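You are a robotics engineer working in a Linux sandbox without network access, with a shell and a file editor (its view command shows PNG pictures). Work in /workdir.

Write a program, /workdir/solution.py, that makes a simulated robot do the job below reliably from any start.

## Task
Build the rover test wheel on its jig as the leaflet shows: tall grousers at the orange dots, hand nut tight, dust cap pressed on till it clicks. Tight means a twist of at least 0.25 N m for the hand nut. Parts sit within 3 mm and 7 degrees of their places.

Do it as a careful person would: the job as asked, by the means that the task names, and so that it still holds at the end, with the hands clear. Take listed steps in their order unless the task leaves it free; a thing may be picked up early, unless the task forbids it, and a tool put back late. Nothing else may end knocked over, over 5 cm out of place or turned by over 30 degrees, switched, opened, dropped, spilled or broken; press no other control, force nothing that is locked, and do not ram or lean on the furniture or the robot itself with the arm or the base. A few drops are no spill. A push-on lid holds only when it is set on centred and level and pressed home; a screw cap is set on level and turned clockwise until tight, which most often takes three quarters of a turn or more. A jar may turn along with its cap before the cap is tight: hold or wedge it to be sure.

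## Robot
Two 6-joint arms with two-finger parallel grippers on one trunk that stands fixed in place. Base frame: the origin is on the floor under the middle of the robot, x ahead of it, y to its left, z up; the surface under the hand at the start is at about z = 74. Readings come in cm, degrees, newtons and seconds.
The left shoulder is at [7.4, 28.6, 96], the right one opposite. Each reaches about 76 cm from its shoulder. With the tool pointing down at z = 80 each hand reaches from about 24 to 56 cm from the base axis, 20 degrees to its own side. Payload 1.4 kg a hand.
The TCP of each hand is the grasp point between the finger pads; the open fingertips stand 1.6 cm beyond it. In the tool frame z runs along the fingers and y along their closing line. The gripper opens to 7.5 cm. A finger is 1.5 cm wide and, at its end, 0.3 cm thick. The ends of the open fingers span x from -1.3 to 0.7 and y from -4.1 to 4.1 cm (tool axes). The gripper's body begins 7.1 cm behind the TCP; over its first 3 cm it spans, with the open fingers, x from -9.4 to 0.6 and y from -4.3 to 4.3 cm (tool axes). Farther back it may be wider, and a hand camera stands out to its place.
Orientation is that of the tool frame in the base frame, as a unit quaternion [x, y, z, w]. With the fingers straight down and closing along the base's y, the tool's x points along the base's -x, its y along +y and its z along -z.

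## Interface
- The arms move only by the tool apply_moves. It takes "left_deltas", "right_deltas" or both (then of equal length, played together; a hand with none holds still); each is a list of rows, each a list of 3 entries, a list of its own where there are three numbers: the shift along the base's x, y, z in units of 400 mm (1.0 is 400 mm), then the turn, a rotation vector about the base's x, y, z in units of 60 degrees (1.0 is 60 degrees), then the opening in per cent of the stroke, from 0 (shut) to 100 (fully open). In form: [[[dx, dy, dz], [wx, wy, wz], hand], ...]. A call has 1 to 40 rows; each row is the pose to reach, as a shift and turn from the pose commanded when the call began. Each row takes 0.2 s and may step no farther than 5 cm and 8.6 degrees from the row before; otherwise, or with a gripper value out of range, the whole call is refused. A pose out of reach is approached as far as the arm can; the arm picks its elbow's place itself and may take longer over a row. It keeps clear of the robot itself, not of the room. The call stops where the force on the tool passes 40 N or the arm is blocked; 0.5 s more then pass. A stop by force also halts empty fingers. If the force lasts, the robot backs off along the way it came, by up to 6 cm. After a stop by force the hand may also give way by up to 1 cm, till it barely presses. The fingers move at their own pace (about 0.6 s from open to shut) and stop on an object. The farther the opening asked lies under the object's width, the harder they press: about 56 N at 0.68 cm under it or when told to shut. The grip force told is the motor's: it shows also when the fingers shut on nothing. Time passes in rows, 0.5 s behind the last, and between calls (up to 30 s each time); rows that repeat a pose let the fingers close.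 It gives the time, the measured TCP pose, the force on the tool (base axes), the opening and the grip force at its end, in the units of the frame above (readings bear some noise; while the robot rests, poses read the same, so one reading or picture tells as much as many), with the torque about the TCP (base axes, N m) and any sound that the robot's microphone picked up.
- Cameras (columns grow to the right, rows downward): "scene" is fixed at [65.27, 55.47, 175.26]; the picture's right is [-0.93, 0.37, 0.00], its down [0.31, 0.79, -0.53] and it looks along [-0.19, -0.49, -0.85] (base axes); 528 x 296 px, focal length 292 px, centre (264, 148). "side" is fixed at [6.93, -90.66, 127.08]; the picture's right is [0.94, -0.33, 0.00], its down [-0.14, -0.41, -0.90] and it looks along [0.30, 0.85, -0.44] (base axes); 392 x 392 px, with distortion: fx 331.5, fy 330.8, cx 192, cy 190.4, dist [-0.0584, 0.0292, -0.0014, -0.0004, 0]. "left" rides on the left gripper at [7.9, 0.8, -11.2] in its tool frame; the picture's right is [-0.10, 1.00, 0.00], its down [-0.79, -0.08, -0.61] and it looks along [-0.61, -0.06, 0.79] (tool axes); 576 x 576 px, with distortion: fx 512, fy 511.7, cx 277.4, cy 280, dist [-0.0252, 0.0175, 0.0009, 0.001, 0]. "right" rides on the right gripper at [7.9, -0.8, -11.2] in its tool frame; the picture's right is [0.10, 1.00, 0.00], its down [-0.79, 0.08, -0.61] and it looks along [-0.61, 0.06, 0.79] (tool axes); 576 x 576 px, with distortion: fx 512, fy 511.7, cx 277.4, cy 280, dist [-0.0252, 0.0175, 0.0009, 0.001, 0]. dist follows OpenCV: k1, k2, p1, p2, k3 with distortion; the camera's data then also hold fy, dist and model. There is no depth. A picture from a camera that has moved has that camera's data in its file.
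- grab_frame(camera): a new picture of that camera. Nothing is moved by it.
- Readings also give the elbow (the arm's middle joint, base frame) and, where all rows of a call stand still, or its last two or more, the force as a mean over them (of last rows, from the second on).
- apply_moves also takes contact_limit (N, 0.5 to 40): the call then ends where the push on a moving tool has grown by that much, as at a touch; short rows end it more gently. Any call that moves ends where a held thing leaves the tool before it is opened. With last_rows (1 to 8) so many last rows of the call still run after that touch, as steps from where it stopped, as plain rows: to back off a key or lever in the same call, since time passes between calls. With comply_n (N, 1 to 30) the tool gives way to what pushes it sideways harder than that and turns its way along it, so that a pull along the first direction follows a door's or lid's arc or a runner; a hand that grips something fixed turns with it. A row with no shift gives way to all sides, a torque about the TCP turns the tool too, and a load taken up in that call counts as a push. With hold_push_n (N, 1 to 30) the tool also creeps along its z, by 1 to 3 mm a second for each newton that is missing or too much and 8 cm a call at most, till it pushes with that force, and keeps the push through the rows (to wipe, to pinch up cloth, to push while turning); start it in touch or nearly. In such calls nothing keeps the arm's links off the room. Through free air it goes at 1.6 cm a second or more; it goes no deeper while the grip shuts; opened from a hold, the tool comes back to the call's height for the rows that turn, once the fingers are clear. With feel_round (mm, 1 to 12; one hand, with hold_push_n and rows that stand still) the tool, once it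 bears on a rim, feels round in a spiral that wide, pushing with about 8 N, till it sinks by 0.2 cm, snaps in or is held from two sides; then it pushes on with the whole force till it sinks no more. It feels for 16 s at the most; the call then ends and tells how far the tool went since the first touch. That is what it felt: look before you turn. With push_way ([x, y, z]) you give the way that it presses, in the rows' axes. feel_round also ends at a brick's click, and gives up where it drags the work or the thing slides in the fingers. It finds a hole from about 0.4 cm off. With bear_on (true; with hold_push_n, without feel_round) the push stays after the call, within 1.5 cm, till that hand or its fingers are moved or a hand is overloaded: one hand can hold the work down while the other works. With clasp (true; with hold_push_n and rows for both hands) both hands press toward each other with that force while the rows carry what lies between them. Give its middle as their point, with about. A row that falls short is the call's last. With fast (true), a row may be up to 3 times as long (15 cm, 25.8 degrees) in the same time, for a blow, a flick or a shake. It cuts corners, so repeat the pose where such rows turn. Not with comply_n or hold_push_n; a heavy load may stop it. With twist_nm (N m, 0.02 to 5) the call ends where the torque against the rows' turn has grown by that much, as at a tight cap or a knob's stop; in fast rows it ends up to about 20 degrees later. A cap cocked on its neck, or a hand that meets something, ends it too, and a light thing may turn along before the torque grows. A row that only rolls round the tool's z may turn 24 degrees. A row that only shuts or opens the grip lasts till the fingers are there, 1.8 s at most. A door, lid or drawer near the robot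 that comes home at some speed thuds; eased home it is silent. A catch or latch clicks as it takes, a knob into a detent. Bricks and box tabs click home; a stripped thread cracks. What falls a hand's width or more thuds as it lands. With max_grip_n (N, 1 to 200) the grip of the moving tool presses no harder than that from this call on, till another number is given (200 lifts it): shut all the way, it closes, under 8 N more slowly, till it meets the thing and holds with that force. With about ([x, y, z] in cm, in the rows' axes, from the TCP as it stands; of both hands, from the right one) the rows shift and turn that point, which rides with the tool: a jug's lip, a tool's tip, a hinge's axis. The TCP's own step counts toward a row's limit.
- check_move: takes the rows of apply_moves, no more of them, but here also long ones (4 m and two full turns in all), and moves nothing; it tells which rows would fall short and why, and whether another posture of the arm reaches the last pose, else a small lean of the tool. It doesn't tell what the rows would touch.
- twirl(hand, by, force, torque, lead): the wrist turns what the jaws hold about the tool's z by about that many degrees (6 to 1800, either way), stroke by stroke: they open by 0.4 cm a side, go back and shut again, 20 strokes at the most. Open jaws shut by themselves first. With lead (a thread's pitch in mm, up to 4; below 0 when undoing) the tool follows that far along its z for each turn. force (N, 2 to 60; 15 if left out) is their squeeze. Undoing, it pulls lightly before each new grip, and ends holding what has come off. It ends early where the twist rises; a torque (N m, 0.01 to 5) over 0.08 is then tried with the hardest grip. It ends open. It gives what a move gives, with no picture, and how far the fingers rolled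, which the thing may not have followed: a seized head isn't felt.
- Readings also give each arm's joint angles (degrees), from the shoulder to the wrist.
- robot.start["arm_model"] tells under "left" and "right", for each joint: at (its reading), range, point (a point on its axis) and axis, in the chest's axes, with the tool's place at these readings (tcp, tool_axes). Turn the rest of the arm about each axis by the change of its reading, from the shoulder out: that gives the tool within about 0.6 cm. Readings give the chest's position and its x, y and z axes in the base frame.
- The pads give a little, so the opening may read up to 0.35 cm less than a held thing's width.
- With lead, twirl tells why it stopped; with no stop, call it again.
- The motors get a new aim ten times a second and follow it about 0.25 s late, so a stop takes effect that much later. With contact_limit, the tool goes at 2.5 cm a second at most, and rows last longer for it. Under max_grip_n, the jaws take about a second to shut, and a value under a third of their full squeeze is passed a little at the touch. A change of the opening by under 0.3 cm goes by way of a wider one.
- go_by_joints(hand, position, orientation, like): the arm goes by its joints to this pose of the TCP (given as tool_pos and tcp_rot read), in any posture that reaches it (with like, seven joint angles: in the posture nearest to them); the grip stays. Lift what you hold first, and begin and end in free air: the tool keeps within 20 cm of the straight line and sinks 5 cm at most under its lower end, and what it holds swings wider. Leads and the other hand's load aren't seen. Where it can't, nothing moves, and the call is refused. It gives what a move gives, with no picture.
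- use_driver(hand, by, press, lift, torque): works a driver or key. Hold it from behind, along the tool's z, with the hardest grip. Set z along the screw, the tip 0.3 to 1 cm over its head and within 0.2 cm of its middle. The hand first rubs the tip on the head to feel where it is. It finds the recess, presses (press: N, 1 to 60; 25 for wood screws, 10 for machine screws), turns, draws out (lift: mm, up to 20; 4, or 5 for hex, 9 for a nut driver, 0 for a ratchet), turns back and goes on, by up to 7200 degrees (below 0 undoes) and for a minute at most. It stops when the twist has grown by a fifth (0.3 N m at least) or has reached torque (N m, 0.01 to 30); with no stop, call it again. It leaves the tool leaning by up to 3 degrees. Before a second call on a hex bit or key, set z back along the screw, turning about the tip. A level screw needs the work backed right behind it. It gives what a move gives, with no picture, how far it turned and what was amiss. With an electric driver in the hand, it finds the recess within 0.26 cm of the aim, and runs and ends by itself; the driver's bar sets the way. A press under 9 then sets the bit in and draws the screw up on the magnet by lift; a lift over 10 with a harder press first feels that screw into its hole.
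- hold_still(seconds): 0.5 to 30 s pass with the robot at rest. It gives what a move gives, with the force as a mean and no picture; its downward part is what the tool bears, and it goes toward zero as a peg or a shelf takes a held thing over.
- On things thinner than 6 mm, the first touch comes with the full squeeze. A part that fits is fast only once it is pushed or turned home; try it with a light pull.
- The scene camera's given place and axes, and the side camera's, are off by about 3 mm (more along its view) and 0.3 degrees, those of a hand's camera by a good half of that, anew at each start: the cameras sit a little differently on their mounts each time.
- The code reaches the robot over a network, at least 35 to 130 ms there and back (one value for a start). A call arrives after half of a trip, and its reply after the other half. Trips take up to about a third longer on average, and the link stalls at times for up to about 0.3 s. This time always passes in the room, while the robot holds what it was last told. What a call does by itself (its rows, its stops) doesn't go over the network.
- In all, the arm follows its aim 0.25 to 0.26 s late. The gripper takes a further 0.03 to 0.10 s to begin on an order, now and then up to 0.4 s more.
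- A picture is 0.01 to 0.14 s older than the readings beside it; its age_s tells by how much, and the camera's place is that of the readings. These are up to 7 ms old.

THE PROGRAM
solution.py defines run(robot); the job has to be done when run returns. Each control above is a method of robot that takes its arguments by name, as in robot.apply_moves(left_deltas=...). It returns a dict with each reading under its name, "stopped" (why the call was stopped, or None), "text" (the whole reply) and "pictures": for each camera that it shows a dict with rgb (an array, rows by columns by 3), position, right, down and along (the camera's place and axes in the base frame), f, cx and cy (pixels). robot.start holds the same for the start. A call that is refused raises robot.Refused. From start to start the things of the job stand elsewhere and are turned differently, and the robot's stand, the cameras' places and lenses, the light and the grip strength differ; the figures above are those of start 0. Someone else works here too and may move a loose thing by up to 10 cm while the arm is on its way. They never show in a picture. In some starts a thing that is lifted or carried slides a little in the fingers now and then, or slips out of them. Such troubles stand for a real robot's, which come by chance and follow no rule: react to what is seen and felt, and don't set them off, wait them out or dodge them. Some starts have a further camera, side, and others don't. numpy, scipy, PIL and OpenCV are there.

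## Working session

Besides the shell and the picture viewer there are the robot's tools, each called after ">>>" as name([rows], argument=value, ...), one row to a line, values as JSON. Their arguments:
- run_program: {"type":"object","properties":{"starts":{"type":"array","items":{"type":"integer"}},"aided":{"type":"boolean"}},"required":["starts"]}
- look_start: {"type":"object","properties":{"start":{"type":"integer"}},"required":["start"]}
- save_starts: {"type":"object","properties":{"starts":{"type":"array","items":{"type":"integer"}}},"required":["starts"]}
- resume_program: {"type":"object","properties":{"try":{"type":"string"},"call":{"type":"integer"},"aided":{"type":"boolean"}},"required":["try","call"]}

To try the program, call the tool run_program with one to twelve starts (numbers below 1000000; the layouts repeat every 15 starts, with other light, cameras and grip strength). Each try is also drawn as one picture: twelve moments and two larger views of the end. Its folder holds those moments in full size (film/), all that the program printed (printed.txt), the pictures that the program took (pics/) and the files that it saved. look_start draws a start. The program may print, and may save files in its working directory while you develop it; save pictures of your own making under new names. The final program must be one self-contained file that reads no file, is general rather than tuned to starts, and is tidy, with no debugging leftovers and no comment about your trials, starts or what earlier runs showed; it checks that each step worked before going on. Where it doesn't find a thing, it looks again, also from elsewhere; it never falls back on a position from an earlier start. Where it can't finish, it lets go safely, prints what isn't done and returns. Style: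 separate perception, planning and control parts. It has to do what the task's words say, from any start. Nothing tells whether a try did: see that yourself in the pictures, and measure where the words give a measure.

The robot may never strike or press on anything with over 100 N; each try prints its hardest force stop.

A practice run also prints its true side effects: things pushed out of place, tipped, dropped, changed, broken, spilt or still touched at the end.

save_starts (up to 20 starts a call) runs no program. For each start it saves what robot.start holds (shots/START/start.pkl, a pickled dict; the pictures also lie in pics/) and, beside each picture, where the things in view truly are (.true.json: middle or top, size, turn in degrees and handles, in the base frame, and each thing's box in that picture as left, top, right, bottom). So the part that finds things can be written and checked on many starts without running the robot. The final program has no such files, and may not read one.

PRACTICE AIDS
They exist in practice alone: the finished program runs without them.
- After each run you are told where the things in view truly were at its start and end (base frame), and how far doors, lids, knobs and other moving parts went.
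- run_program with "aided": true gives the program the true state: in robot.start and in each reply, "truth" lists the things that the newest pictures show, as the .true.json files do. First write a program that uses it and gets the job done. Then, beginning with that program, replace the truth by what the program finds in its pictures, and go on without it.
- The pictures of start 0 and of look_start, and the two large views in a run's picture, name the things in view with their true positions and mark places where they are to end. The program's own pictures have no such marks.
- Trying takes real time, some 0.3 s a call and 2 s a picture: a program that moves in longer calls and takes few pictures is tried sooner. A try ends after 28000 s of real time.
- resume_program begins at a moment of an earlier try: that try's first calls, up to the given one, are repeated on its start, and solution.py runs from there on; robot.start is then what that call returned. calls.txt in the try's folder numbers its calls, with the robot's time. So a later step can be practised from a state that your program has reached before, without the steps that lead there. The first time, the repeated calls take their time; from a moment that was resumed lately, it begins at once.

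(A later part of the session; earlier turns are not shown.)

```bash
cd /workdir; cat src/f_planning.py
```

```text
# ======================================================================================
# Planning: grips
# ======================================================================================

TILTS = np.arange(-60, 46, 7.5)
GROUSER_GRIP_DEPTH = 1.8


class Grip:
    """A pinch of a part: the tool's pose in the part's frame, and the part's width there."""

    def __init__(self, point, heading, tilt, width, cost=0.0, frame=np.eye(4), press=0.0):
        """The pads meet over the point, with the fingertips down at its height.

        The hand leans by the tilt: below zero it points along the heading with its camera low.
        """
        tool = turn(Z, heading) @ turn(Y, tilt) @ DOWN
        pad, *tips = transform(tool, [PAD, (FINGER_FRONT, 0, 1.6), (FINGER[0][1], 0, 1.6)])
        lowest = min(tip[Z] for tip in tips)
        self.pose = inv(frame) @ shift(*np.subtract(point, (pad[X], pad[Y], lowest))) @ tool
        self.width, self.opening, self.press = width, max(width, HEAD_WIDTH) + 1.5, press
        self.cost = cost + abs(tilt + 20) / 80

    def holds(self, opening):
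        """Whether shut fingers that read this opening have the part between them."""
        return max(self.width - 0.55, 0.14) < opening < self.width + 0.35


def grips_for(shape, stance):
    """The ways to pinch a part that rests in this stance, but for those that its symmetries give."""
    length, height = shape.high[X], shape.high[Z]
    if shape is DRUM:
        return [Grip((4.7, 0, height - 1.7), heading, tilt, 1.4, cost)
                for heading, cost in ((180, 0.0), (0, 1.0)) for tilt in TILTS]
    if shape is COVER:
        return [Grip((0, 0, 0.5), heading, tilt, 4.76) for heading in range(0, 72, 18) for tilt in TILTS]
    if shape not in GROUSERS:
        levels = {WASHER: ((-0.45, 0.0), (0.0, 1.0)), NUT: ((0.45, 0.0),)}.get(shape, ((0.2, 0.0),))
        return [Grip((0, 0, z), 0, tilt, 2 * length, cost) for z, cost in levels for tilt in TILTS]
    if stance == 0:
        z = height - GROUSER_GRIP_DEPTH
        ways = [((0.2, 0, z), 0, HEAD_WIDTH, 0.4), ((0.2, 0, z), 180, HEAD_WIDTH, 0.2),
                ((length / 2, 0, z), 90, length, 0.0), ((length / 2, 0, z), -90, length, 0.0)]
        return [Grip(point, heading, tilt, width, cost) for point, heading, width, cost in ways for tilt in TILTS]
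    grips = []
    for sign, tilt, along in itertools.product((1, -1), np.arange(-55, 41, 5.0), (-1.5, 0.0, 1.5)):
        if stance == 1:
            grips.append(Grip((along, 0, length - 1.55), 90 - 90 * sign, tilt, BLADE_WIDTH, frame=turn(Y, -90)))
        else:
            grips.append(Grip((length / 2, along, -0.15), 90 * sign, tilt, length, frame=turn(X, 90), press=0.3))
    return grips


class Place:
    """A pose where a part is taken up or let go, and how far it has to move straight up from there."""

    def __init__(self, pose, rise, thing=None, seat=None, drop=0.0):
        self.pose, self.rise, self.thing, self.seat, self.drop = pose, rise, thing, seat, drop
        self.cost = (drop - seat.drops[0]) / 2 if seat else 0.0


class Transfer:
    """One pick and place. `taken` and `put` are the tool's poses in the frames of the two places."""

    def __init__(self, cost, arm, grip, source, taken, target, put):
        self.cost, self.arm, self.grip = cost, arm, grip
        self.source, self.taken, self.target, self.put = source, taken, target, put

    @property
    def origin(self):
        """The part's pose before the transfer, turned as the grip has it."""
        return self.source.thing.pose @ self.taken @ inv(self.grip.pose)

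    @property
    def twin(self):
        """The part's pose in the target's frame, turned as the grip has it."""
        return self.put @ inv(self.grip.pose)


# ======================================================================================
# Planning: room for the arms
# ======================================================================================

def least_distances(centres, radii, things, cap):
    """For each row of spheres, the least distance to any of the things, up to the cap."""
    flat, spans = centres.reshape(-1, 3), np.broadcast_to(radii, centres.shape[:2]).ravel()
    gaps = np.full(len(flat), float(cap))
    low = np.flatnonzero(flat[:, Z] - spans < MAT_Z + STUD_TOP + 2 + cap)
    for thing in things:
        corners = transform(thing.pose, thing.shape.corners)
        near = low if corners[:, Z].max() < MAT_Z + STUD_TOP + 2 else np.arange(len(flat))
        for axis in (Y, X, Z):
            values, reach = flat[near, axis], spans[near] + cap
            near = near[(values > corners[:, axis].min() - reach) & (values < corners[:, axis].max() + reach)]
        if len(near):
            found = thing.shape.distance(transform(inv(thing.pose), flat[near])) - spans[near]
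            gaps[near] = np.minimum(gaps[near], found)
    return gaps.reshape(centres.shape[:2]).min(1)


def ball_gaps(centres, radii, other_centres, other_radii):
    gaps = norm(centres[..., :, None, :] - other_centres[..., None, :, :], axis=-1)
    return (gaps - radii[:, None] - other_radii).min((-1, -2))


class Planner:
    """Finds poses, routes and transfers that the arms can reach with room to spare."""

    LEAST_SLACK, STAGING_COST = 3.0, 2.5
    CLUTTER_TOP = MAT_Z + 5.5
    LINK_RADII = np.concatenate([spheres[:, 3] for spheres in LINK_BALLS.values()])
    # Fingertips may come down to the floor; the rest of the hand keeps well off it.
    FLOOR_GRACE = np.where(HAND_SLIDES == 0, -0.3, np.where(HAND_BALLS[:, Z] > 0.5, 0.7, 0.1))

    def __init__(self, bench, arms):
        self.bench, self.arms = bench, arms
        self.random = np.random.default_rng(0)
        self.shunned, self.least_room = [], 0.3

    def spheres(self, arm, joints, opening):
        """The centres of the spheres of the hand, of the links, and of the hand where the robot reads it to be."""
        frames = arm.chain.frames(joints)
        local = HAND_BALLS[:, :3] + (np.reshape(opening, (-1, 1)) * HAND_SLIDES)[..., None] * (0, 1, 0)
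        links = [transform(frames[k], spheres[:, :3]) for k, spheres in LINK_BALLS.items()]
        return transform(arm.tool_at(joints), local), np.concatenate(links, 1), transform(frames[-1], local)

    def room(self, arm, joints, opening, ignore=(), held=None, other_arm=False, cap=1.5):
        """The least distance between the arm and all else, for each row of joints."""
        hand, links, as_read = self.spheres(arm, joints, opening)
        things = [thing for thing in self.bench.obstacles() if thing not in ignore]
        radii, body, own = HAND_BALLS[:, 3], HAND_SLIDES == 0, len(LINK_BALLS[1]) + len(LINK_BALLS[2]) - 1
        head = body & (HAND_BALLS[:, Z] > -13)
        gaps = [least_distances(hand, radii + 0.3 * body, things, cap),
                least_distances(as_read, radii + 0.2 + 0.9 * body, [self.bench.platform], cap),
                least_distances(hand + self.FLOOR_GRACE[:, None] * (0, 0, 1), radii, self.bench.floors, cap),
                least_distances(links[:, 2:], self.LINK_RADII[2:] + 0.5, things + self.bench.floors, cap),
                2 * ball_gaps(hand[:, head], radii[head], links[:, :own], self.LINK_RADII[:own] + 1.0)]
        if held:
            points = transform(arm.tool_at(joints) @ held.pose, np.unique(held.shape.corners.round(), axis=0))
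            gaps.append(least_distances(points, 0.3, things + self.bench.floors, cap))
        if other_arm:
            other = self.other(arm)
            theirs = np.concatenate(self.spheres(other, other.joints[None], other.opening)[:2], 1)[0]
            big = np.r_[radii, self.LINK_RADII]
            mine = np.concatenate([hand, links], 1)
            gaps.append(ball_gaps(mine[:, big > 0.6], big[big > 0.6], theirs[big > 0.6], big[big > 0.6] + 2.0))
        return np.min(gaps, axis=0)

    def other(self, arm):
        return next(other for other in self.arms if other is not arm)

    def pose_costs(self, arm, tools, opening, rises=(0.0,), ignore=(), held=None):
        """What it costs to have the tool at each pose and straight above it; inf where it cannot be."""
        shape = tools.shape[:-2]
        tools, opening = tools.reshape(-1, 4, 4), np.broadcast_to(opening, shape).ravel()
        rises = np.broadcast_to(rises, shape + np.shape(rises)[-1:]).reshape(len(tools), -1)
        live = np.flatnonzero(tools[:, 2, 2] < -0.3)
        for side, pose in self.shunned:
            if side == arm.side:
                live = live[norm((tools[live] - pose)[:, :3] * (8, 8, 8, 1), axis=(1, 2)) > 3.5]
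        raised = np.repeat(tools[live, None], rises.shape[1], 1)
        raised[..., 2, 3] += rises[live]
        joints = arm.joints_for(raised)
        slack = arm.chain.slack(joints).min(1)
        live, joints, slack = (values[slack > self.LEAST_SLACK] for values in (live, joints, slack))
        room = np.full(len(live), np.inf)
        for level in range(rises.shape[1]):
            rows = np.flatnonzero(room > self.least_room)
            for some in np.array_split(rows, 1 + len(rows) // 1000) if len(rows) else ():
                found = self.room(arm, joints[some, level], opening[live[some]], ignore, held)
                room[some] = np.minimum(room[some], found)
        comfort = np.maximum(12 - slack, 0) / 10 + np.abs(joints[:, 0, 4:]) @ (1 / 150, 1 / 250)
        costs = np.full(len(tools), np.inf)
        costs[live] = np.where(room > self.least_room, comfort + np.maximum(1.0 - room, 0), np.inf)
        return costs.reshape(shape)

    def room_at(self, arm, tool, opening, ignore=()):
        """The room that the arm has with the tool at a pose; -inf if it does not reach there."""
        joints = arm.joints_for(tool[None])
        return self.room(arm, joints, opening, ignore)[0] if arm.chain.slack(joints)[0] > 1 else -np.inf

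    def raised(self, arm, joints, height):
        """Joints that lift the tool by about this much, letting it tilt a little."""
        weights = np.array([1, 1, 1, 0.1, 0.1, 0.1])
        jacobian = arm.chain.jacobian(joints) * weights[:, None]
        up = np.r_[arm.chain.forward(joints)[2, :3], 0, 0, 0]
        step = np.linalg.solve(jacobian.T @ jacobian + 0.004 * np.eye(6), jacobian.T @ up)
        return joints + step * height

    def route(self, arm, goal, opening, ignore=()):
        """A smooth way to the goal joints, high over the parts, and the room along it."""
        start, shares = arm.joints, np.linspace(0, 1, 41)[:, None]
        low, high = np.minimum(arm.chain.LOW + 2, start), np.maximum(arm.chain.HIGH - 2, start)
        low[2] = min(arm.chain.STRETCHED + 12, start[2])
        lifts = sorted(itertools.product((0, 5, 11, 18, 28), repeat=2), key=lambda pair: sum(pair) + max(pair))
        detours = [(self.raised(arm, start, a), self.raised(arm, goal, b)) for a, b in lifts]
        detours += [(self.raised(arm, start, 15) + self.random.normal(0, 18, 6),
                     self.raised(arm, goal, 15) + self.random.normal(0, 18, 6)) for _ in range(60)]
        best = None
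        for count, (first, second) in enumerate(detours):
            path = np.clip((1 - shares) ** 3 * start + 3 * shares * (1 - shares) * ((1 - shares) * first + shares * second)
                           + shares ** 3 * goal, low, high)
            room = self.room(arm, path, opening, ignore, arm.held, other_arm=True, cap=4.0)
            tools = arm.tool_at(path)
            points = np.vstack([[PAD], transform(arm.held.pose, arm.held.shape.corners)]) if arm.held else [PAD]
            height = transform(tools, points)[..., Z].min(1) - self.CLUTTER_TOP
            ways = [np.maximum(norm(tools[:, :3, 3] - tools[k, :3, 3], axis=1) - 1, 0) for k in (0, -1)]
            lack = [np.minimum(2.0, np.minimum(gap[0] + 0.25 * ways[0], gap[-1] + 0.25 * ways[1])) - gap
                    for gap in (room, height)]
            lack = max(lack[0].max(), 0.5 * lack[1].max())
            if best is None or lack < best[0] - 0.05:
                best = lack, path, room
            if best[0] < 0.2 or (count >= len(lifts) and best[0] < 0.8):
                break
        _, path, room = best
        if room.min() < min(room[0], room[-1], 0.5) - 0.25:
            raise Trouble(f"the {arm.side} arm has no free way")
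        return path, room

    def viewpoints(self, arm, point, away, tilt=-10.0, heading=None):
        """Tool poses from which the camera sees the point from about this far away, best first."""
        bearing = math.degrees(math.atan2(*(point - arm.chain.base[:3, 3])[1::-1]))
        heading = bearing if heading is None else heading
        tools, costs = [], []
        for swing, lean, scale in itertools.product(range(-80, 81, 20), np.arange(-45, 31, 7.5), (0.7, 0.85, 1, 1.2)):
            tool = turn(Z, bearing + swing) @ turn(Y, lean) @ DOWN
            seen = transform(tool @ arm.camera, [unit(np.array([0, -0.3, 1])) * away * scale])[0]
            tools.append(shift(*(point - seen)) @ tool)
            costs.append(abs(lean - tilt) / 20 + abs(wrap(bearing + swing - heading)) / 50 + 4 * abs(scale - 1))
        tools = np.array(tools)
        joints = arm.joints_for(tools)
        good = np.flatnonzero((arm.chain.slack(joints) > 6) & (tools[:, 2, 3] > self.CLUTTER_TOP + 3))
        if len(good):
            good = good[self.room(arm, joints[good], STROKE, held=arm.held, cap=4.0) > 3.0]
        return tools[good[np.argsort(np.array(costs)[good])]]

    def spread_out(self, arm, tools, count):
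        """So many of the poses, as unlike in their joints as can be, in a short order."""
        joints, chosen = arm.joints_for(tools), [0]
        while len(chosen) < min(count, len(tools)):
            chosen.append(int(norm(joints[:, None] - joints[chosen], axis=2).min(1).argmax()))
        order = min(itertools.permutations(chosen[1:]),
                    key=lambda rest: np.abs(np.diff(joints[[0, *rest]], axis=0)).max(1).sum())
        return tools[[0, *order]]

    def look_before(self, arm, tool, thing):
        """A pose from which the open hand sees the thing well and gets to the grasp quickly."""
        options = [(abs(back - 6) / 4 + abs(up - 1.5) / 3 + abs(lean) / 15,
                    shift(z=up) @ tool @ turn(Y, lean) @ shift(z=-back))
                   for back in (4.5, 6, 8, 11) for up in (0, 1.5, 3, 5) for lean in (0, -10, 10, -20, 20)]
        tools = np.array([pose for _, pose in options])
        # Seen from low down, a part does not show how it is turned.
        elevations = np.arcsin(unit((tools @ arm.camera)[:, :3, 3] - thing.middle)[:, Z]) / RAD
        costs = np.array([cost for cost, _ in options]) + np.maximum(35 - elevations, 0) / 8
        corners = transform(thing.pose, thing.shape.corners if thing.shape.radius < 5 else [thing.shape.middle])
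        seen = transform(inv(tools @ arm.camera), corners)
        good = (seen[..., Y] / seen[..., Z] > -0.5).all(1) & (arm.chain.slack(arm.joints_for(tools)) > 4)
        if good.any():
            good[good] = self.room(arm, arm.joints_for(tools[good]), STROKE) > 1.2
        if good.any():
            return tools[good][costs[good].argmin()]
        views = self.viewpoints(arm, thing.middle, 24, heading=yaw_of(tool) + 180)
        if not len(views):
            raise Trouble(f"the {arm.side} hand cannot see the {thing.shape.name}")
        return views[0]

    def best_stroke(self):
        """The arm and the grip that turn the nut farthest at one go, with its yaws before and after."""
        yaws, options = np.arange(0, 360, 4.0), []
        ignore = [self.bench.jig, *self.bench.find(NUT, self.bench.mounted)]
        for arm, grip in itertools.product(self.arms, grips_for(NUT, 0)):
            tools = shift(*self.bench.jig.pose[:3, 3]) @ turn(Z, yaws) @ grip.pose
            free = np.isfinite(self.pose_costs(arm, tools, grip.opening, (NUT_Z - 0.4, STUD_TOP + 1), ignore))
            runs = [np.cumprod(np.roll(free, -k - 1)[::-1]).sum() for k in range(len(yaws))]
            first, span = yaws[np.argmax(runs)], 4.0 * (max(runs) - 1)
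            spare = max(4.0, (span - 140) / 2)
            options.append((min(span, 150) - 60 * grip.cost, arm, grip, first - spare, first - span + spare))
        _, arm, grip, first, last = max(options, key=lambda option: option[0])
        if first - last < 20:
            raise Trouble("no hand can turn the nut")
        return arm, grip, first, last

    # ----- transfers

    def free_spots(self, clear, ignore=()):
        """A few places on the mat that are this far from everything."""
        bench = self.bench
        points = bench.chart.points[::4, ::4].reshape(-1, 2)
        points = points[bench.off_mat(points) < -3.5]
        things = [thing for thing in bench.things + bench.fittings if thing not in ignore]
        posts = np.stack([np.c_[points, np.full(len(points), MAT_Z + z)] for z in (0.2, 1.5, 4.0)], 1)
        room = least_distances(posts, 0.0, things, clear + 4)
        spots = []
        for wish in ((30, 0), (37, 17), (37, -17), (40, 32), (40, -32)):
            score = np.where(room > clear, room - 0.25 * norm(points - wish, axis=1), -np.inf)
            if np.isfinite(score.max()) and all(norm(points[score.argmax()] - spot) > 4 for spot in spots):
                spots.append(points[score.argmax()])
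        return spots

    def stages(self, shape, stance, ignore=()):
        """Places on the mat where a part can be set down to be taken up anew."""
        rest = shape.stances[stance]
        rest = shift(*-transform(rest, [shape.middle])[0, :2]) @ rest
        return [Place(shift(x, y, MAT_Z) @ turn(Z, yaw) @ rest, 3.0)
                for x, y in self.free_spots(shape.radius + 1.5, ignore)
                for yaw in np.arange(0, max(shape.period, 1), 20)]

    def place_costs(self, arm, shape, grips, places, ignore=()):
        """For each grip and place: the cost of the best of the part's symmetries, and the tool there."""
        local = shape.symmetries @ np.array([grip.pose for grip in grips])[:, None]
        tools = np.array([place.pose for place in places])[:, None] @ local[:, None]
        rises = np.array([place.rise for place in places])[:, None, None] * (0, 0.4, 1)
        openings = np.array([grip.opening for grip in grips])[:, None, None]
        costs = self.pose_costs(arm, tools, openings, rises, ignore)
        return (costs.min(2) + [place.cost for place in places],
                local[np.arange(len(grips))[:, None], costs.argmin(2)])

    def transfers(self, shape, stance, sources, targets, ignore=()):
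        """The cheapest transfer from each source to each target; None where there is none."""
        table = [[None] * len(targets) for _ in sources]
        for arm in self.arms if sources and targets else ():
            grips = grips_for(shape, stance)
            if sources[0].thing:
                found = [self.place_costs(arm, shape, grips, [source], [source.thing]) for source in sources]
                take, taken = (np.concatenate(part, 1) for part in zip(*found))
                usable = np.flatnonzero(np.isfinite(take).any(1))
                if not len(usable):
                    continue
                grips, take, taken = [grips[k] for k in usable], take[usable], taken[usable]
                give, put = self.place_costs(arm, shape, grips, targets, ignore)
            else:
                give, put = self.place_costs(arm, shape, grips, targets, ignore)
                usable = np.flatnonzero(np.isfinite(give).any(1))
                if not len(usable):
                    continue
                grips, give, put = [grips[k] for k in usable], give[usable], put[usable]
                take, taken = self.place_costs(arm, shape, grips, sources, ignore)
            own = np.array([grip.cost for grip in grips])
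            # A hand that leans back over the wheel hides the seat from its own camera.
            lean = (np.array([place.pose for place in targets]) @ put)[..., Z, X]
            blind = np.maximum(4 * lean - 0.5, 0) * [place.seat is not None for place in targets]
            totals = (take + own[:, None])[:, :, None] + (give + blind)[:, None, :]
            for s, t in zip(*np.nonzero(np.isfinite(totals.min(0)))):
                g = totals[:, s, t].argmin()
                if table[s][t] is None or totals[g, s, t] < table[s][t].cost:
                    table[s][t] = Transfer(totals[g, s, t], arm, grips[g], sources[s], taken[g, s],
                                           targets[t], put[g, t])
        return table

    def by_stages(self, source, targets):
        """The first transfer of the cheapest way over one or two stages, and that way's cost."""
        shape, ignore = source.thing.shape, [source.thing]
        stance = shape.stance_of(source.pose)
        upright = self.stages(shape, 0, ignore)
        onward = costs_of(self.transfers(shape, 0, upright, targets, ignore), targets).min(1, initial=np.inf)
        upright, onward = [place for place, cost in zip(upright, onward) if cost < np.inf], onward[onward < np.inf]
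        first = self.transfers(shape, stance, [source], upright, ignore)[0]
        totals = costs_of([first], upright)[0] + onward + self.STAGING_COST
        if totals.min(initial=np.inf) == np.inf and upright:
            between = self.stages(shape, stance, ignore)
            second = costs_of(self.transfers(shape, stance, between, upright, ignore), upright)
            first = self.transfers(shape, stance, [source], between, ignore)[0]
            totals = costs_of([first], between)[0] + (second + onward).min(1) + 2 * self.STAGING_COST
        return (first[totals.argmin()], totals.min()) if totals.min(initial=np.inf) < np.inf else (None, np.inf)

    def toward(self, seats):
        """The next pick and place that brings a loose part toward one of these seats, or None."""
        shape, jig = seats[0].shape, self.bench.jig.pose
        targets = [Place(shift(z=drop) @ jig @ seat.pose, seat.clear - drop, seat=seat, drop=drop)
                   for seat in seats for drop in seat.drops]
        sources = [Place(thing.pose, 4.0, thing=thing) for thing in self.bench.find(shape)]
        upright = [source for source in sources if shape.stance_of(source.pose) == 0]
        table = self.transfers(shape, 0, upright, targets)
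        costs = costs_of(table, targets)
        pairs = zip(*linear_sum_assignment(np.minimum(costs, 2 * self.STAGING_COST + 1)))
        direct = min((table[s][t] for s, t in pairs if table[s][t]), key=lambda move: move.cost, default=None)
        if direct and direct.cost < self.STAGING_COST + 1.5:
            return direct
        for source in sorted(sources, key=lambda source: source not in upright):
            staged, cost = self.by_stages(source, targets)
            if staged:
                return direct if direct and direct.cost < cost else staged
        return direct

    def clearing(self, shape):
        """A pick and place that takes a small part away from beside a part of this shape, or None."""
        pairs = [(norm(thing.middle - other.middle) - shape.radius, other) for thing in self.bench.find(shape)
                 for other in self.bench.loose if other is not thing and other.shape.colour]
        for _, other in sorted((pair for pair in pairs if pair[0] < 8), key=lambda pair: pair[0]):
            stance = other.shape.stance_of(other.pose)
            moves = self.transfers(other.shape, stance, [Place(other.pose, 4.0, thing=other)],
                                   self.stages(other.shape, stance), [other])[0]
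            if any(moves):
                return min(filter(None, moves), key=lambda move: move.cost)
        return None

    def shun(self, move):
        """Keeps later transfers away from the tool pose at which this one has failed."""
        pose = move.target.pose @ move.put if move.arm.held else move.source.thing.pose @ move.taken
        self.shunned.append((move.arm.side, pose))

    def refuge(self, move):
        """A pose at which the held part of a failed transfer can be set down."""
        shape = move.source.thing.shape
        places = self.stages(shape, shape.stance_of(move.origin)) if shape.colour else []
        if places:
            costs, tools = self.place_costs(move.arm, shape, [move.grip], places)
            costs = costs[0] + [distance(place.pose, move.origin) / 50 for place in places]
            if np.isfinite(costs.min()):
                return places[costs.argmin()].pose @ tools[0, costs.argmin()] @ inv(move.grip.pose)
        return move.origin

    def resting_tool(self, arm, grip, goal):
        """The tool pose that sets the held part down at the goal, as nearly level as the room allows."""
        corners = arm.held.shape.corners
        for share in (0.0, 0.3, 0.6, 1.0):
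            tool = blend(goal @ inv(arm.held.pose), goal @ grip.pose, share)
            gap = transform(tool @ arm.held.pose, corners)[:, Z].min() - transform(goal, corners)[:, Z].min()
            tool = shift(z=-gap) @ tool
            if self.room_at(arm, tool, grip.opening) > -0.3:
                return tool
        return shift(z=max((tool - goal @ grip.pose)[Z, 3], 0.0)) @ goal @ grip.pose

    def next_transfer(self, seats):
        """The next pick and place on the way to one of these seats, with less room if need be; or None."""
        shape = seats[0].shape
        move = self.toward(seats)
        if move is None and self.shunned:
            self.shunned = []
            move = self.toward(seats)
        usual = self.least_room
        for self.least_room in (0.05, -0.2):
            move = move or self.toward(seats) or self.clearing(shape)
        self.least_room = usual
        return move


class Lookout:
    """Picks camera poses that show the bench bit by bit, and then again from other sides."""

    def __init__(self, planner):
        self.points = planner.bench.zone_points(2.0, MAT_Z + 1.5)
        options = [self.options(planner, arm) for arm in planner.arms]
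        self.arms = np.repeat(planner.arms, [len(tools) for tools, _, _ in options])
        self.tools, self.joints, self.sees = (np.concatenate(part) for part in zip(*options))
        self.fresh = np.ones(len(self.tools))

    def options(self, planner, arm):
        """An arm's poses over the bench, their joints, and which points each shows clear of the fingers."""
        grid = itertools.product(range(-80, 81, 10), (18, 24, 30, 36, 42), (98, 107), range(-60, 61, 30), (-10, 5, 20))
        foot = shift(*arm.chain.base[:2, 3])
        tools = np.array([foot @ turn(Z, bearing) @ shift(reach, 0, z) @ turn(Z, heading) @ turn(Y, tilt) @ DOWN
                          for bearing, reach, z, heading, tilt in grid])
        tools = tools[(arm.chain.slack(arm.joints_for(tools)) > 6) & (tools[:, Y, 3] * SIDES[arm.side] > -10)]
        tools = tools[planner.room(arm, arm.joints_for(tools), STROKE, cap=4.0) > 3.0]
        view = arm.first_view
        clear = np.pad(~view.blocked()[1:-1, 1:-1], 1)
        margins = cv2.distanceTransform(np.uint8(clear), cv2.DIST_L2, 3)
        local = transform(inv(tools @ arm.camera), self.points)
        margins = view.sample(margins, view.project(transform(view.pose, local)))
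        return tools, arm.joints_for(tools), (margins * local[..., Z] / view.focal[0] > 2.8) & (norm(local, axis=2) < 50)

    def tour(self, place=None):
        """Arms and their poses, without end; they look round the place at first, if one is given."""
        need = np.ones(len(self.points))
        if place is not None:
            need += 50 * np.exp(-(norm(self.points[:, :2] - place[:2], axis=1) / 10) ** 2)
        same_arm = np.ones(len(self.tools), bool)
        while True:
            ways = norm(self.joints - [arm.joints for arm in self.arms], axis=1) + 500 * ~same_arm
            best = int(np.argmax(self.sees @ need * self.fresh / (1 + ways / 400)))
            same_arm = self.arms == self.arms[best]
            need[self.sees[best]] *= 0.08
            self.fresh *= 1 - 0.8 * same_arm * np.exp(-(norm(self.joints - self.joints[best], axis=1) / 25) ** 2)
            yield self.arms[best], self.tools[best]


def costs_of(table, targets):
    return np.reshape([move.cost if move else np.inf for row in table for move in row], (len(table), len(targets)))
```

```bash
cd /workdir; cat src/e_bench.py
```

```text
# ======================================================================================
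# Perception: where the hands truly are
# ======================================================================================

class Calibration:
    """A Kalman filter over the errors of both arms' readings and over the jig's place.

    An arm's error is made of joint offsets, the joints' sag under weight, the way the hand is
    mounted, a drift that holds only near the posture in which it was seen, and the place of its foot.
    """

    OFFSET, SAG, MOUNT, DRIFT, FOOT = (np.arange(6) + 6 * k for k in range(5))
    FIRST = {"left": 0, "right": 30}
    JIG = np.arange(60, 63)
    DRIFT_SIGMA, DRIFT_RANGE = np.array([0.16, 0.1, 0.12, 0.2, 0.2, 0.2]), 25.0
    SIGMA = np.r_[0.8, 0.8, 0.8, 3.0, 2.2, 2.5, 0.01, 0.05, 0.05, 0.3, 0.3, 0.3, [0.1] * 3, [0.3] * 3,
                  DRIFT_SIGMA, [0.25] * 3, 0.3, 0.4, 0.05]

    def __init__(self, readings, jig_pose):
        self.chains = {side: Kinematics(side, readings) for side in SIDES}
        self.seen_at = {side: np.zeros(6) for side in SIDES}
        # With the hand pointing down before the shoulder, its position is read nearly right, whatever the offsets.
        chain, rest = self.chains["left"], np.array([0, 0, 0, 90.0, 0, 0])
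        shifts = chain.forward(rest)[:3, :3] @ chain.jacobian(rest)[:3]
        causes = np.diag(self.SIGMA)
        causes[np.ix_(self.FOOT[:3], self.OFFSET)] = -shifts * self.SIGMA[self.OFFSET]
        self.arm_covariance = causes @ causes.T
        self.covariance = block_diag(self.arm_covariance, self.arm_covariance, np.diag([1.0, 1.0, 8.0]) ** 2)
        arm = np.zeros(len(self.SIGMA))
        arm[self.SAG], arm[self.FOOT] = (0, 0.04, 0.05, 0.45, 0.6, 0.5), (0, 0, -0.1, 0, -0.75, 0)
        self.state = np.r_[arm, arm, jig_pose[:2, 3], yaw_of(jig_pose)]

    @property
    def jig_pose(self):
        x, y, yaw = self.state[self.JIG]
        return shift(x, y, MAT_Z) @ turn(Z, yaw)

    def entries(self, side):
        return slice(self.FIRST[side], self.FIRST[side] + len(self.SIGMA))

    def memory(self, side, joints):
        return np.exp(-norm(joints - self.seen_at[side], axis=-1, keepdims=True) / self.DRIFT_RANGE)

    def joint_errors(self, side, joints, load):
        state = self.state[self.FIRST[side]:]
        return (state[self.OFFSET] + state[self.SAG] * self.chains[side].gravity(joints, load)
                + state[self.DRIFT] * self.memory(side, joints))

    def mount(self, side):
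        return nudge(self.state[self.FIRST[side] + self.MOUNT])

    def foot(self, side):
        base = self.chains[side].base
        return base @ nudge(self.state[self.FIRST[side] + self.FOOT]) @ inv(base)

    def tool(self, side, joints, load):
        """The true tool pose at these joint readings."""
        true = joints + self.joint_errors(side, joints, load)
        return self.foot(side) @ self.chains[side].forward(true) @ self.mount(side)

    def joints(self, side, tool, load):
        """The joint readings at which the tool is truly at this pose."""
        true = self.chains[side].inverse(inv(self.foot(side)) @ tool @ inv(self.mount(side)))
        return true - self.joint_errors(side, true - self.joint_errors(side, true, load), load)

    def move_on(self, side, joints):
        """Lets the drift fade on the way to a new posture."""
        drift, keep = self.FIRST[side] + self.DRIFT, 0.95 * self.memory(side, joints)[0]
        self.state[drift] *= keep
        self.covariance[drift] *= keep
        self.covariance[:, drift] *= keep
        self.covariance[drift, drift] += (1 - keep ** 2) * self.DRIFT_SIGMA ** 2
        self.seen_at[side] = joints

    def sensitivity(self, view, pose, on_jig):
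        """How a part at this pose seems to move in the view with each entry of the state."""
        chain = self.chains[view.side]
        jacobian = chain.jacobian(view.joints + self.joint_errors(view.side, view.joints, view.load))
        tool = np.hstack([jacobian, jacobian * chain.gravity(view.joints, view.load), np.eye(6), jacobian,
                          adjoint(inv(view.tool) @ chain.base)])
        rows = np.zeros((6, len(self.state)))
        rows[:, self.entries(view.side)] = -adjoint(inv(pose) @ view.tool) @ tool
        if on_jig:
            rows[:, self.JIG] = adjoint(inv(pose) @ shift(*self.jig_pose[:3, 3]))[:, [0, 1, 5]]
        return rows

    def spread(self, view, pose, on_jig=False):
        rows = self.sensitivity(view, pose, on_jig)
        return rows @ self.covariance @ rows.T

    def place(self, view):
        """Gives a hand camera's view its true pose."""
        view.set_tool(self.tool(view.side, view.joints, view.load))

    def learn(self, view, fit, expected, slack, on_jig):
        """Takes in the fit of a part that lies at the expected pose, give or take the slack."""
        relative, seat = inv(view.pose) @ fit.pose, inv(self.jig_pose) @ expected
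        rows = self.sensitivity(view, expected, on_jig)
        noise = inv(fit.information + np.eye(6) * 1e-4) + np.diag([0.02] * 3 + [0.04] * 3) ** 2 + slack
        surprise = offset(inv(expected) @ fit.pose)
        note("    surprise", surprise @ inv(rows @ self.covariance @ rows.T + noise) @ surprise)
        if surprise @ inv(rows @ self.covariance @ rows.T + noise) @ surprise > 60:
            # The filter has been too sure of this arm.
            entries = self.entries(view.side)
            self.covariance[entries, entries] += 0.1 * self.arm_covariance
        gain = self.covariance @ rows.T @ inv(rows @ self.covariance @ rows.T + noise)
        before = self.state.copy()
        for _ in range(3):
            expected = self.jig_pose @ seat if on_jig else expected
            surprise = offset(inv(expected) @ view.pose @ relative) + rows @ (self.state - before)
            self.state = before + gain @ surprise
            self.place(view)
        self.covariance -= gain @ rows @ self.covariance
        fit.pose = view.pose @ relative


class HandView(View):
    """A picture from a hand's camera, with the fingers in it."""

    def __init__(self, picture, side, joints, camera, opening, load):
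        super().__init__(picture)
        self.side, self.joints, self.camera, self.opening, self.load = side, joints, camera, opening, load
        self.last_row = int(0.74 * self.size[1])
        self.set_tool(self.pose @ inv(camera))

    def set_tool(self, tool):
        self.tool, self.pose = tool, tool @ self.camera
        self.hand = [Thing(shape, tool @ shift(y=sign * self.opening / 2)) for sign, shape in FINGERS.items()]


def camera_on_hand(view):
    """The camera's true pose in the tool frame, from the open fingertips in its picture; or None."""
    view.hand = []
    fit = Fit(view, FINGERTIPS, view.tool, spread_of([0.2] * 3 + [0.1] * 3), radii=(12, 8, 5, 3, 2, 2))
    view.set_tool(view.tool)
    return inv(fit.pose) @ view.pose if fit.support > 0.65 else None


# ======================================================================================
# Perception: the bench
# ======================================================================================

def fixture(name, solid, seat=None):
    return Thing(Shape(name, [solid]), np.eye(4), seat)


class Bench:
    """All that is known to stand before the robot. The mat and its fittings go with the jig."""

    MAT_X, MAT_Y = (-21.5, 12.5), (-46.0, 46.0)

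    def __init__(self, jig_pose):
        self.jig = Thing(JIG, jig_pose, seat=np.eye(4))
        self.mounted, self.loose = [], []
        x, y = jig_pose[:2, 3]
        self.chart = Chart((x - 32, x + 17), (y - 58, y + 58))
        self.floors = [fixture("mat", box(self.MAT_X, self.MAT_Y, (-6, 0)), shift()),
                       fixture("table", box((10, 130), (-90, 90), (60, TABLE_Z)))]
        self.holders = Thing(HOLDERS, jig_pose, seat=np.eye(4))
        self.post = fixture("washer's post", prism([(1.1, 0), (1.1, WASHER_POST), (0.4, WASHER_POST + 0.7)]),
                            shift(7.5, -18.5))
        self.fittings = [self.holders, self.post]
        backdrop = Convex([(x, y, z) for x, z in ((13.2, -5), (13.2, 8), (30, 27), (70, 27), (70, -5)) for y in (-80, 80)])
        self.platform = fixture("robot's platform", box((-10, 16.2), (-43.3, 43.3), (79.8, 86.2)))
        self.furniture = [fixture("leaflet and tray", backdrop, shift()), self.platform,
                          fixture("robot's mast", box((-9, -1), (-4, 4), (86, 180)))]
        self.set_jig(jig_pose)

    def set_jig(self, pose):
        for thing in self.wheel + self.floors + self.fittings + self.furniture:
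            if thing.seat is not None:
                thing.pose = pose @ thing.seat

    @property
    def wheel(self):
        return [self.jig, *self.mounted]

    @property
    def landmark(self):
        """The topmost large part on the jig."""
        return [thing for thing in self.wheel if thing.shape in (JIG, DRUM, COVER)][-1]

    @property
    def things(self):
        return self.wheel + self.loose

    def obstacles(self):
        return self.things + self.fittings + self.furniture

    def find(self, shape, among=None):
        return [thing for thing in (self.loose if among is None else among) if thing.shape is shape]

    def forget(self, thing):
        self.loose = [other for other in self.loose if other is not thing]

    def seat_pose(self, seat):
        """Where a seat is; a grouser's goes with the drum, which has some play."""
        if seat.shape not in GROUSERS:
            return self.jig.pose @ seat.pose
        drum = self.find(DRUM, self.mounted)[0]
        mouth = drum.pose @ inv(drum.seat) @ shift(z=GROUSER_HALF) @ seat.pose
        return shift(*mouth[:3, 3]) @ turn(Z, yaw_of(mouth)) @ shift(z=-GROUSER_HALF)

    def off_mat(self, points):
        """How far points lie beyond the mat's edge; below zero for those over the mat."""
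        local = (np.asarray(points)[..., :2] - self.jig.pose[:2, 3]) @ self.jig.pose[:2, :2]
        low, high = np.transpose([self.MAT_X, self.MAT_Y])
        return np.maximum(low - local, local - high).max(-1)

    def floors_near(self, point):
        beyond = self.off_mat(point)
        return [z for z, possible in ((MAT_Z, beyond < 3), (TABLE_Z, beyond > -3)) if possible]

    def can_rest(self, thing, floor):
        if floor == MAT_Z:
            return self.off_mat(thing.middle) < 0.7
        return self.off_mat(transform(thing.pose, thing.shape.corners)).min() > -0.7 and self.off_mat(thing.middle) < 6

    def zone_points(self, spacing, z):
        """Points over the mat and over the strip of table before it and beside it."""
        step = round(spacing / self.chart.step)
        points = self.chart.points[::step, ::step].reshape(-1, 2)
        points = points[(self.off_mat(points) < 5) & (points[:, X] < self.jig.pose[X, 3] + self.MAT_X[1])]
        return np.c_[points, np.full(len(points), z)]

    def zone(self, view):
        """The pixels in which loose parts are looked for."""
        mask = np.zeros(view.image.shape[:2], np.uint8)
        for z in (TABLE_Z, MAT_Z + 3):
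            pixels = view.project(self.zone_points(0.25, z))
            mask[tuple(pixels[view.contains(pixels)].astype(int).T[::-1])] = 1
        return cv2.dilate(mask, np.ones((15, 15), np.uint8)) > 0


class Eyes:
    """Keeps the calibration and the bench up to date from pictures."""

    COLOURED = {"orange": (TALL,), "blue": (SHORT,), "yellow": (SPACER, CAP), "red": (NUT,)}
    # How far a part on the jig may lie from its seat: across, up, tilt and yaw.
    PLAY = {JIG: (0.01, 0.01, 0.01, 0.01), DRUM: (0.05, 0.08, 0.4, 2.0), COVER: (0.05, 0.08, 0.4, 2.0)}

    def __init__(self, calibration, bench):
        self.calibration, self.bench = calibration, bench

    def reseat(self):
        self.bench.set_jig(self.calibration.jig_pose)

    def radii(self, view, shape, pose, spread):
        """Search radii, in pixels, that fall from what the spread allows to the finest."""
        sigma = math.sqrt(np.trace(spread[:3, :3]) + np.trace(spread[3:, 3:]) * (shape.radius * RAD) ** 2)
        first = np.clip(1.5 * sigma * view.focal[0] / distance(pose, view.pose), 5, 20)
        return (*np.geomspace(first, 2, 3 + int(first / 5)), 2)

    def fit(self, view, shape, guess, slack, others=(), on_jig=False):
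        spread = slack + self.calibration.spread(view, guess, on_jig)
        return Fit(view, shape, guess, spread, others, self.radii(view, shape, guess, spread))

    def sight_jig(self, view):
        """Finds the bare jig, however far off the readings are, and learns from it."""
        jig, slack = self.bench.jig, spread_of([0.01] * 6)
        x, y = jig.pose[:2, 3]
        spread = self.calibration.spread(view, jig.pose, True)
        guesses = [jig.pose]
        if np.trace(spread[:3, :3]) > 0.5 ** 2:
            places = guess_flat(view, JIG, Chart((x - 16, x + 16), (y - 16, y + 16)), MAT_Z, count=1)
            yaws = np.arange(0, 72, 12) if spread[5, 5] > 5 ** 2 else [yaw_of(jig.pose)]
            guesses += [pose @ turn(Z, wrap(yaw, 72)) for _, pose in places for yaw in yaws]
        fits = [Fit(view, JIG, guess, spread, radii=(14, 10, 7, 5, 3, 2, 2)) for guess in guesses]
        best = persist(view, max(fits, key=lambda fit: fit.count), spread, (), 0.9)
        note("  jig", best.support, best.seen)
        if best.support < 0.82 or best.seen < 0.35:
            return False
        if spread[5, 5] > 5 ** 2:
            best.pose = JIG.turned_like(best.pose, jig.pose)
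            self.calibration.state[Calibration.JIG[2]] = yaw_of(best.pose)
        self.calibration.learn(view, best, self.calibration.jig_pose, slack, True)
        self.reseat()
        return True

    def sight_holders(self, view, held=()):
        """Learns from the holders, if the view shows enough of them."""
        self.reseat()
        pose, slack = self.bench.jig.pose, spread_of([0.04] * 6)
        spread = slack + self.calibration.spread(view, pose, True)
        fit = Fit(view, HOLDERS, pose, spread, self.bench.things + list(held), (16, 11, 7, 5, 3, 2, 2))
        if fit.support > 0.7 and fit.count > 70:
            self.calibration.learn(view, fit, pose, slack, True)
            self.reseat()
        note("  holders", fit.support, fit.count, offset(inv(pose) @ fit.pose))

    def sight_wheel(self, view, held=()):
        """Fits the topmost large part on the jig and learns from it. Gives the part, or None."""
        self.reseat()
        thing = self.bench.landmark
        slack = level_spread(thing.shape, thing.pose, *self.PLAY[thing.shape])
        others = [other for other in self.bench.things if other is not thing] + list(held)
        fit = self.fit(view, thing.shape, thing.pose, slack, others, True)
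        least = 20 if fit.support > 0.7 else 60
        fit = persist(view, fit, slack + 9 * self.calibration.spread(view, thing.pose, True), others, 0.7)
        note("  wheel", fit.support, fit.count, least)
        if fit.support < 0.7 or fit.count < least:
            return None
        self.calibration.learn(view, fit, thing.pose, slack, True)
        self.reseat()
        thing.pose = fit.pose
        return thing

    def spot_flat(self, view, shape, chart=None):
        """The best fit of a loose drum, cover or washer in the view, or None."""
        others = [thing for thing in self.bench.things if thing.shape is not shape or thing.seat is not None]
        guesses = [pose for _, pose in guess_flat(view, shape, chart or self.bench.chart, MAT_Z, others)]
        if shape is WASHER:
            post = self.bench.post.pose
            raised = [pose for _, pose in guess_flat(view, shape, chart or self.bench.chart, MAT_Z + WASHER_POST, others)]
            guesses = ([pose for pose in guesses if distance(pose, post) > 2.8]
                       + [pose for pose in raised if distance(pose, post) < 2.5])
        guesses += [thing.pose for thing in self.bench.find(shape)]
        fits = [self.fit(view, shape, pose, level_spread(shape, pose, 0.4, 0.05, 0.1, 4.0), others)
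                for pose in guesses if self.bench.off_mat(pose[:3, 3]) < 2]
        fit = max(fits, key=lambda fit: fit.count * fit.support, default=None)
        if fit and fit.support > 0.25:
            slack = level_spread(shape, fit.guess, 1.0, 0.05, 0.1, 8.0)
            fits.append(persist(view, fit, slack + self.calibration.spread(view, fit.guess), others, 0.7))
        fits = [fit for fit in fits if fit.seen > 0.3 and fit.support > (0.7 if shape is WASHER else 0.45)]
        return max(fits, key=lambda fit: fit.support * math.sqrt(fit.seen), default=None)

    def learn_level(self, view, fit):
        """Learns from a part that lies flat on the mat, if it is large and shows well."""
        if fit.shape is WASHER or fit.support < 0.7:
            return
        expected = shift(*fit.pose[:2, 3], MAT_Z) @ turn(Z, yaw_of(fit.pose))
        self.calibration.learn(view, fit, expected, level_spread(fit.shape, expected, 5, 0.03, 0.05, 20), False)

    def field(self, view, colour, held=()):
        others = [thing for thing in self.bench.loose if thing.shape.colour not in (colour, None)]
        others.append(self.bench.holders)
        return colour_field(view, colour, self.bench.wheel + self.bench.find(DRUM) + list(held), others)

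    def explain(self, view, shapes, field, blob, others):
        """The part that explains a coloured blob best, with a quality from 0 to 1; or None."""
        rows, columns = np.nonzero(blob)
        point = view.point_at(np.array([columns.mean(), rows.mean()]), MAT_Z + 1.5)
        # From close by, a part's size in the picture may tell its height better than the arm's readings do.
        close = blob.sum() > 2500
        doubt = 5 if close else 1
        sigma = math.sqrt(doubt * self.calibration.spread(view, shift(*point))[Z, Z])
        lifts = sigma * np.array([0, -1, 1, -2, 2] if close and sigma > 0.2 else [0])
        blockers = [thing for thing in self.bench.things if thing.seat is not None or thing.shape not in shapes]
        options = []
        for floor in self.bench.floors_near(point):
            for guess in guess_coloured(view, shapes, field, blob, floor + lifts, 12 if close else 5):
                slack = level_spread(guess.shape, guess.pose, 0.3, 0.05, 0.3, 10.0)
                spread = slack + doubt * self.calibration.spread(view, guess.pose)
                fit = Fit(view, guess.shape, guess.pose, spread, [*others, *blockers, self.bench.holders],
                          (8, 6, 4, 2.5, 2) if close else (6, 4, 2.5, 2))
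                thing = Thing(guess.shape, fit.pose)
                hits, misses = agreement(view, field, thing)
                if fit.support > 0.55 and hits > 0.5 and misses < 0.3 * hits and self.bench.can_rest(thing, floor):
                    # An outline may fit either way round; what was seen before tips the balance.
                    trust = 1 + 0.4 * any(map(thing.resembles, self.bench.loose))
                    options.append((trust * fit.count * fit.support / (1 + fit.error), fit.support * fit.seen, thing))
        return max(options, key=lambda option: option[0])[1:] if options else None

    def spot_coloured(self, view, colour, field, held=()):
        """The loose parts of a colour that the view shows, each with the quality of its fit."""
        field, found = field.copy(), []
        count, labels = cv2.connectedComponents(np.uint8(field > 0))
        for label in np.unique(labels[self.bench.zone(view) & (labels > 0)]):
            blob, others = labels == label, list(held)
            while 120 < blob.sum() < 40000:
                best = self.explain(view, self.COLOURED[colour], field, blob, others)
                if best is None:
                    break
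                found.append(best)
                others.append(best[1])
                covered = view.covered(others[-1:], 2)
                field[covered] = 0
                rest = cv2.morphologyEx(np.uint8(blob & ~covered), cv2.MORPH_OPEN, np.ones((5, 5), np.uint8)) > 0
                blob = rest if rest.sum() < 0.9 * blob.sum() else rest & False
        return found

    def take_stock(self, views, wanted):
        """Finds the wanted loose parts, given as a count for each shape, in views of the whole bench."""
        bench = self.bench
        bench.loose = []
        for shape in (DRUM, COVER, WASHER):
            fits = [(self.spot_flat(view, shape), view) for view in views if wanted[shape]]
            fits = [(fit, view) for fit, view in fits if fit]
            if fits:
                fit, view = max(fits, key=lambda pair: pair[0].support * math.sqrt(pair[0].seen))
                bench.loose.append(Thing(shape, fit.pose))
        for colour, shapes in self.COLOURED.items():
            if not any(wanted[shape] for shape in shapes):
                continue
            fields = [self.field(view, colour) for view in views]
            options = []
            for view, field in zip(views, fields):
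                for quality, thing in self.spot_coloured(view, colour, field):
                    votes = np.sum([agreement(v, f, thing) for v, f in zip(views, fields)], axis=0)
                    options.append((quality + (votes[0] - 2 * votes[1]) / (votes.sum() + 0.5), thing))
            for score, thing in sorted(options, key=lambda option: -option[0]):
                alone = all(norm(thing.middle - other.middle) > 2.2 for other in bench.loose if other.shape.colour)
                if score > 0.6 and alone and len(bench.find(thing.shape)) < wanted[thing.shape]:
                    bench.loose.append(thing)

    def refresh(self, view, colour):
        """Brings the loose parts of a colour up to date with a view. Gives those that it shows."""
        bench, shown = self.bench, []
        field = self.field(view, colour)
        found = [thing for quality, thing in self.spot_coloured(view, colour, field) if quality > 0.5]
        for thing in [thing for thing in bench.loose if thing.shape.colour == colour]:
            twins = [new for new in found if new.shape is thing.shape and norm(new.middle - thing.middle) < 2]
            hits, misses = agreement(view, field, thing)
            if twins:
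                thing.pose = thing.shape.turned_like(twins[0].pose, thing.pose)
                found.remove(twins[0])
                shown.append(thing)
            elif misses > 0.25 and misses > 4 * hits:
                bench.forget(thing)
        bench.loose += found
        return shown + found

    def sight_kind(self, view, shape, near=None):
        """Brings the loose parts of a shape up to date. Gives those that the view shows."""
        if shape.colour:
            return self.refresh(view, shape.colour)
        chart = None if near is None else Chart(near[X] + np.array([-24, 24]), near[Y] + np.array([-24, 24]))
        fit = self.spot_flat(view, shape, chart)
        if fit is None:
            return []
        self.learn_level(view, fit)
        if not self.bench.find(shape):
            self.bench.loose.append(Thing(shape, fit.pose))
        thing = self.bench.find(shape)[0]
        thing.pose = shape.turned_like(fit.pose, thing.pose)
        return [thing]

    def sight_held(self, view, held):
        """Measures where a part, given in the tool frame, sits in the fingers. Tells whether it could."""
        pinch = shift(*PAD)
        slack = spread_of((0.25, 0.1, 0.25, 1.0, 3.0, 2.0), inv(held.pose) @ pinch)

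        def attempt(slide):
            guess = view.tool @ pinch @ slide @ inv(pinch) @ held.pose
            return Fit(view, held.shape, guess, slack, self.bench.wheel, (12, 8, 5, 3, 2, 2))

        best = attempt(np.eye(4))
        if best.support < 0.8:
            down = -view.tool[2, :3]
            slides = [shift(*(down * drop)) @ turn(Y, swing) for drop in (0, 0.6) for swing in (-20, -10, 0, 10, 20)]
            slid = max(map(attempt, slides), key=lambda fit: fit.count * fit.support)
            best = slid if slid.support > best.support + 0.15 else best
        note("  held", round(best.support, 2), best.count, offset(inv(view.tool @ held.pose) @ best.pose))
        if best.support < 0.45 or best.count < 20:
            return None
        held.pose = inv(view.tool) @ best.pose
        return best

    def sight_seated(self, view, thing, highest):
        """How far over its seat a part on the jig stands, up to the highest; None if it does not show."""
        shape, others = thing.shape, [other for other in self.bench.things if other is not thing]
        slack = level_spread(shape, thing.pose, 0.07, 0.3, 1.0, 2.0)
        fits = [self.fit(view, shape, shift(z=lift) @ thing.pose, slack, others, True)
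                for lift in np.arange(0, highest + 0.3, 0.5)]
        fits = [fit for fit in fits if norm((fit.pose - thing.pose)[:2, 3]) < 0.4]
        best = max(fits, key=lambda fit: fit.count * fit.support ** 2, default=None)
        note("  seated", shape.name, best and (round(best.support, 2), best.count, offset(inv(thing.pose) @ best.pose)))
        if best is None or best.support < 0.55 or best.count < 15:
            return None
        return (best.pose - thing.pose)[Z, 3]
```

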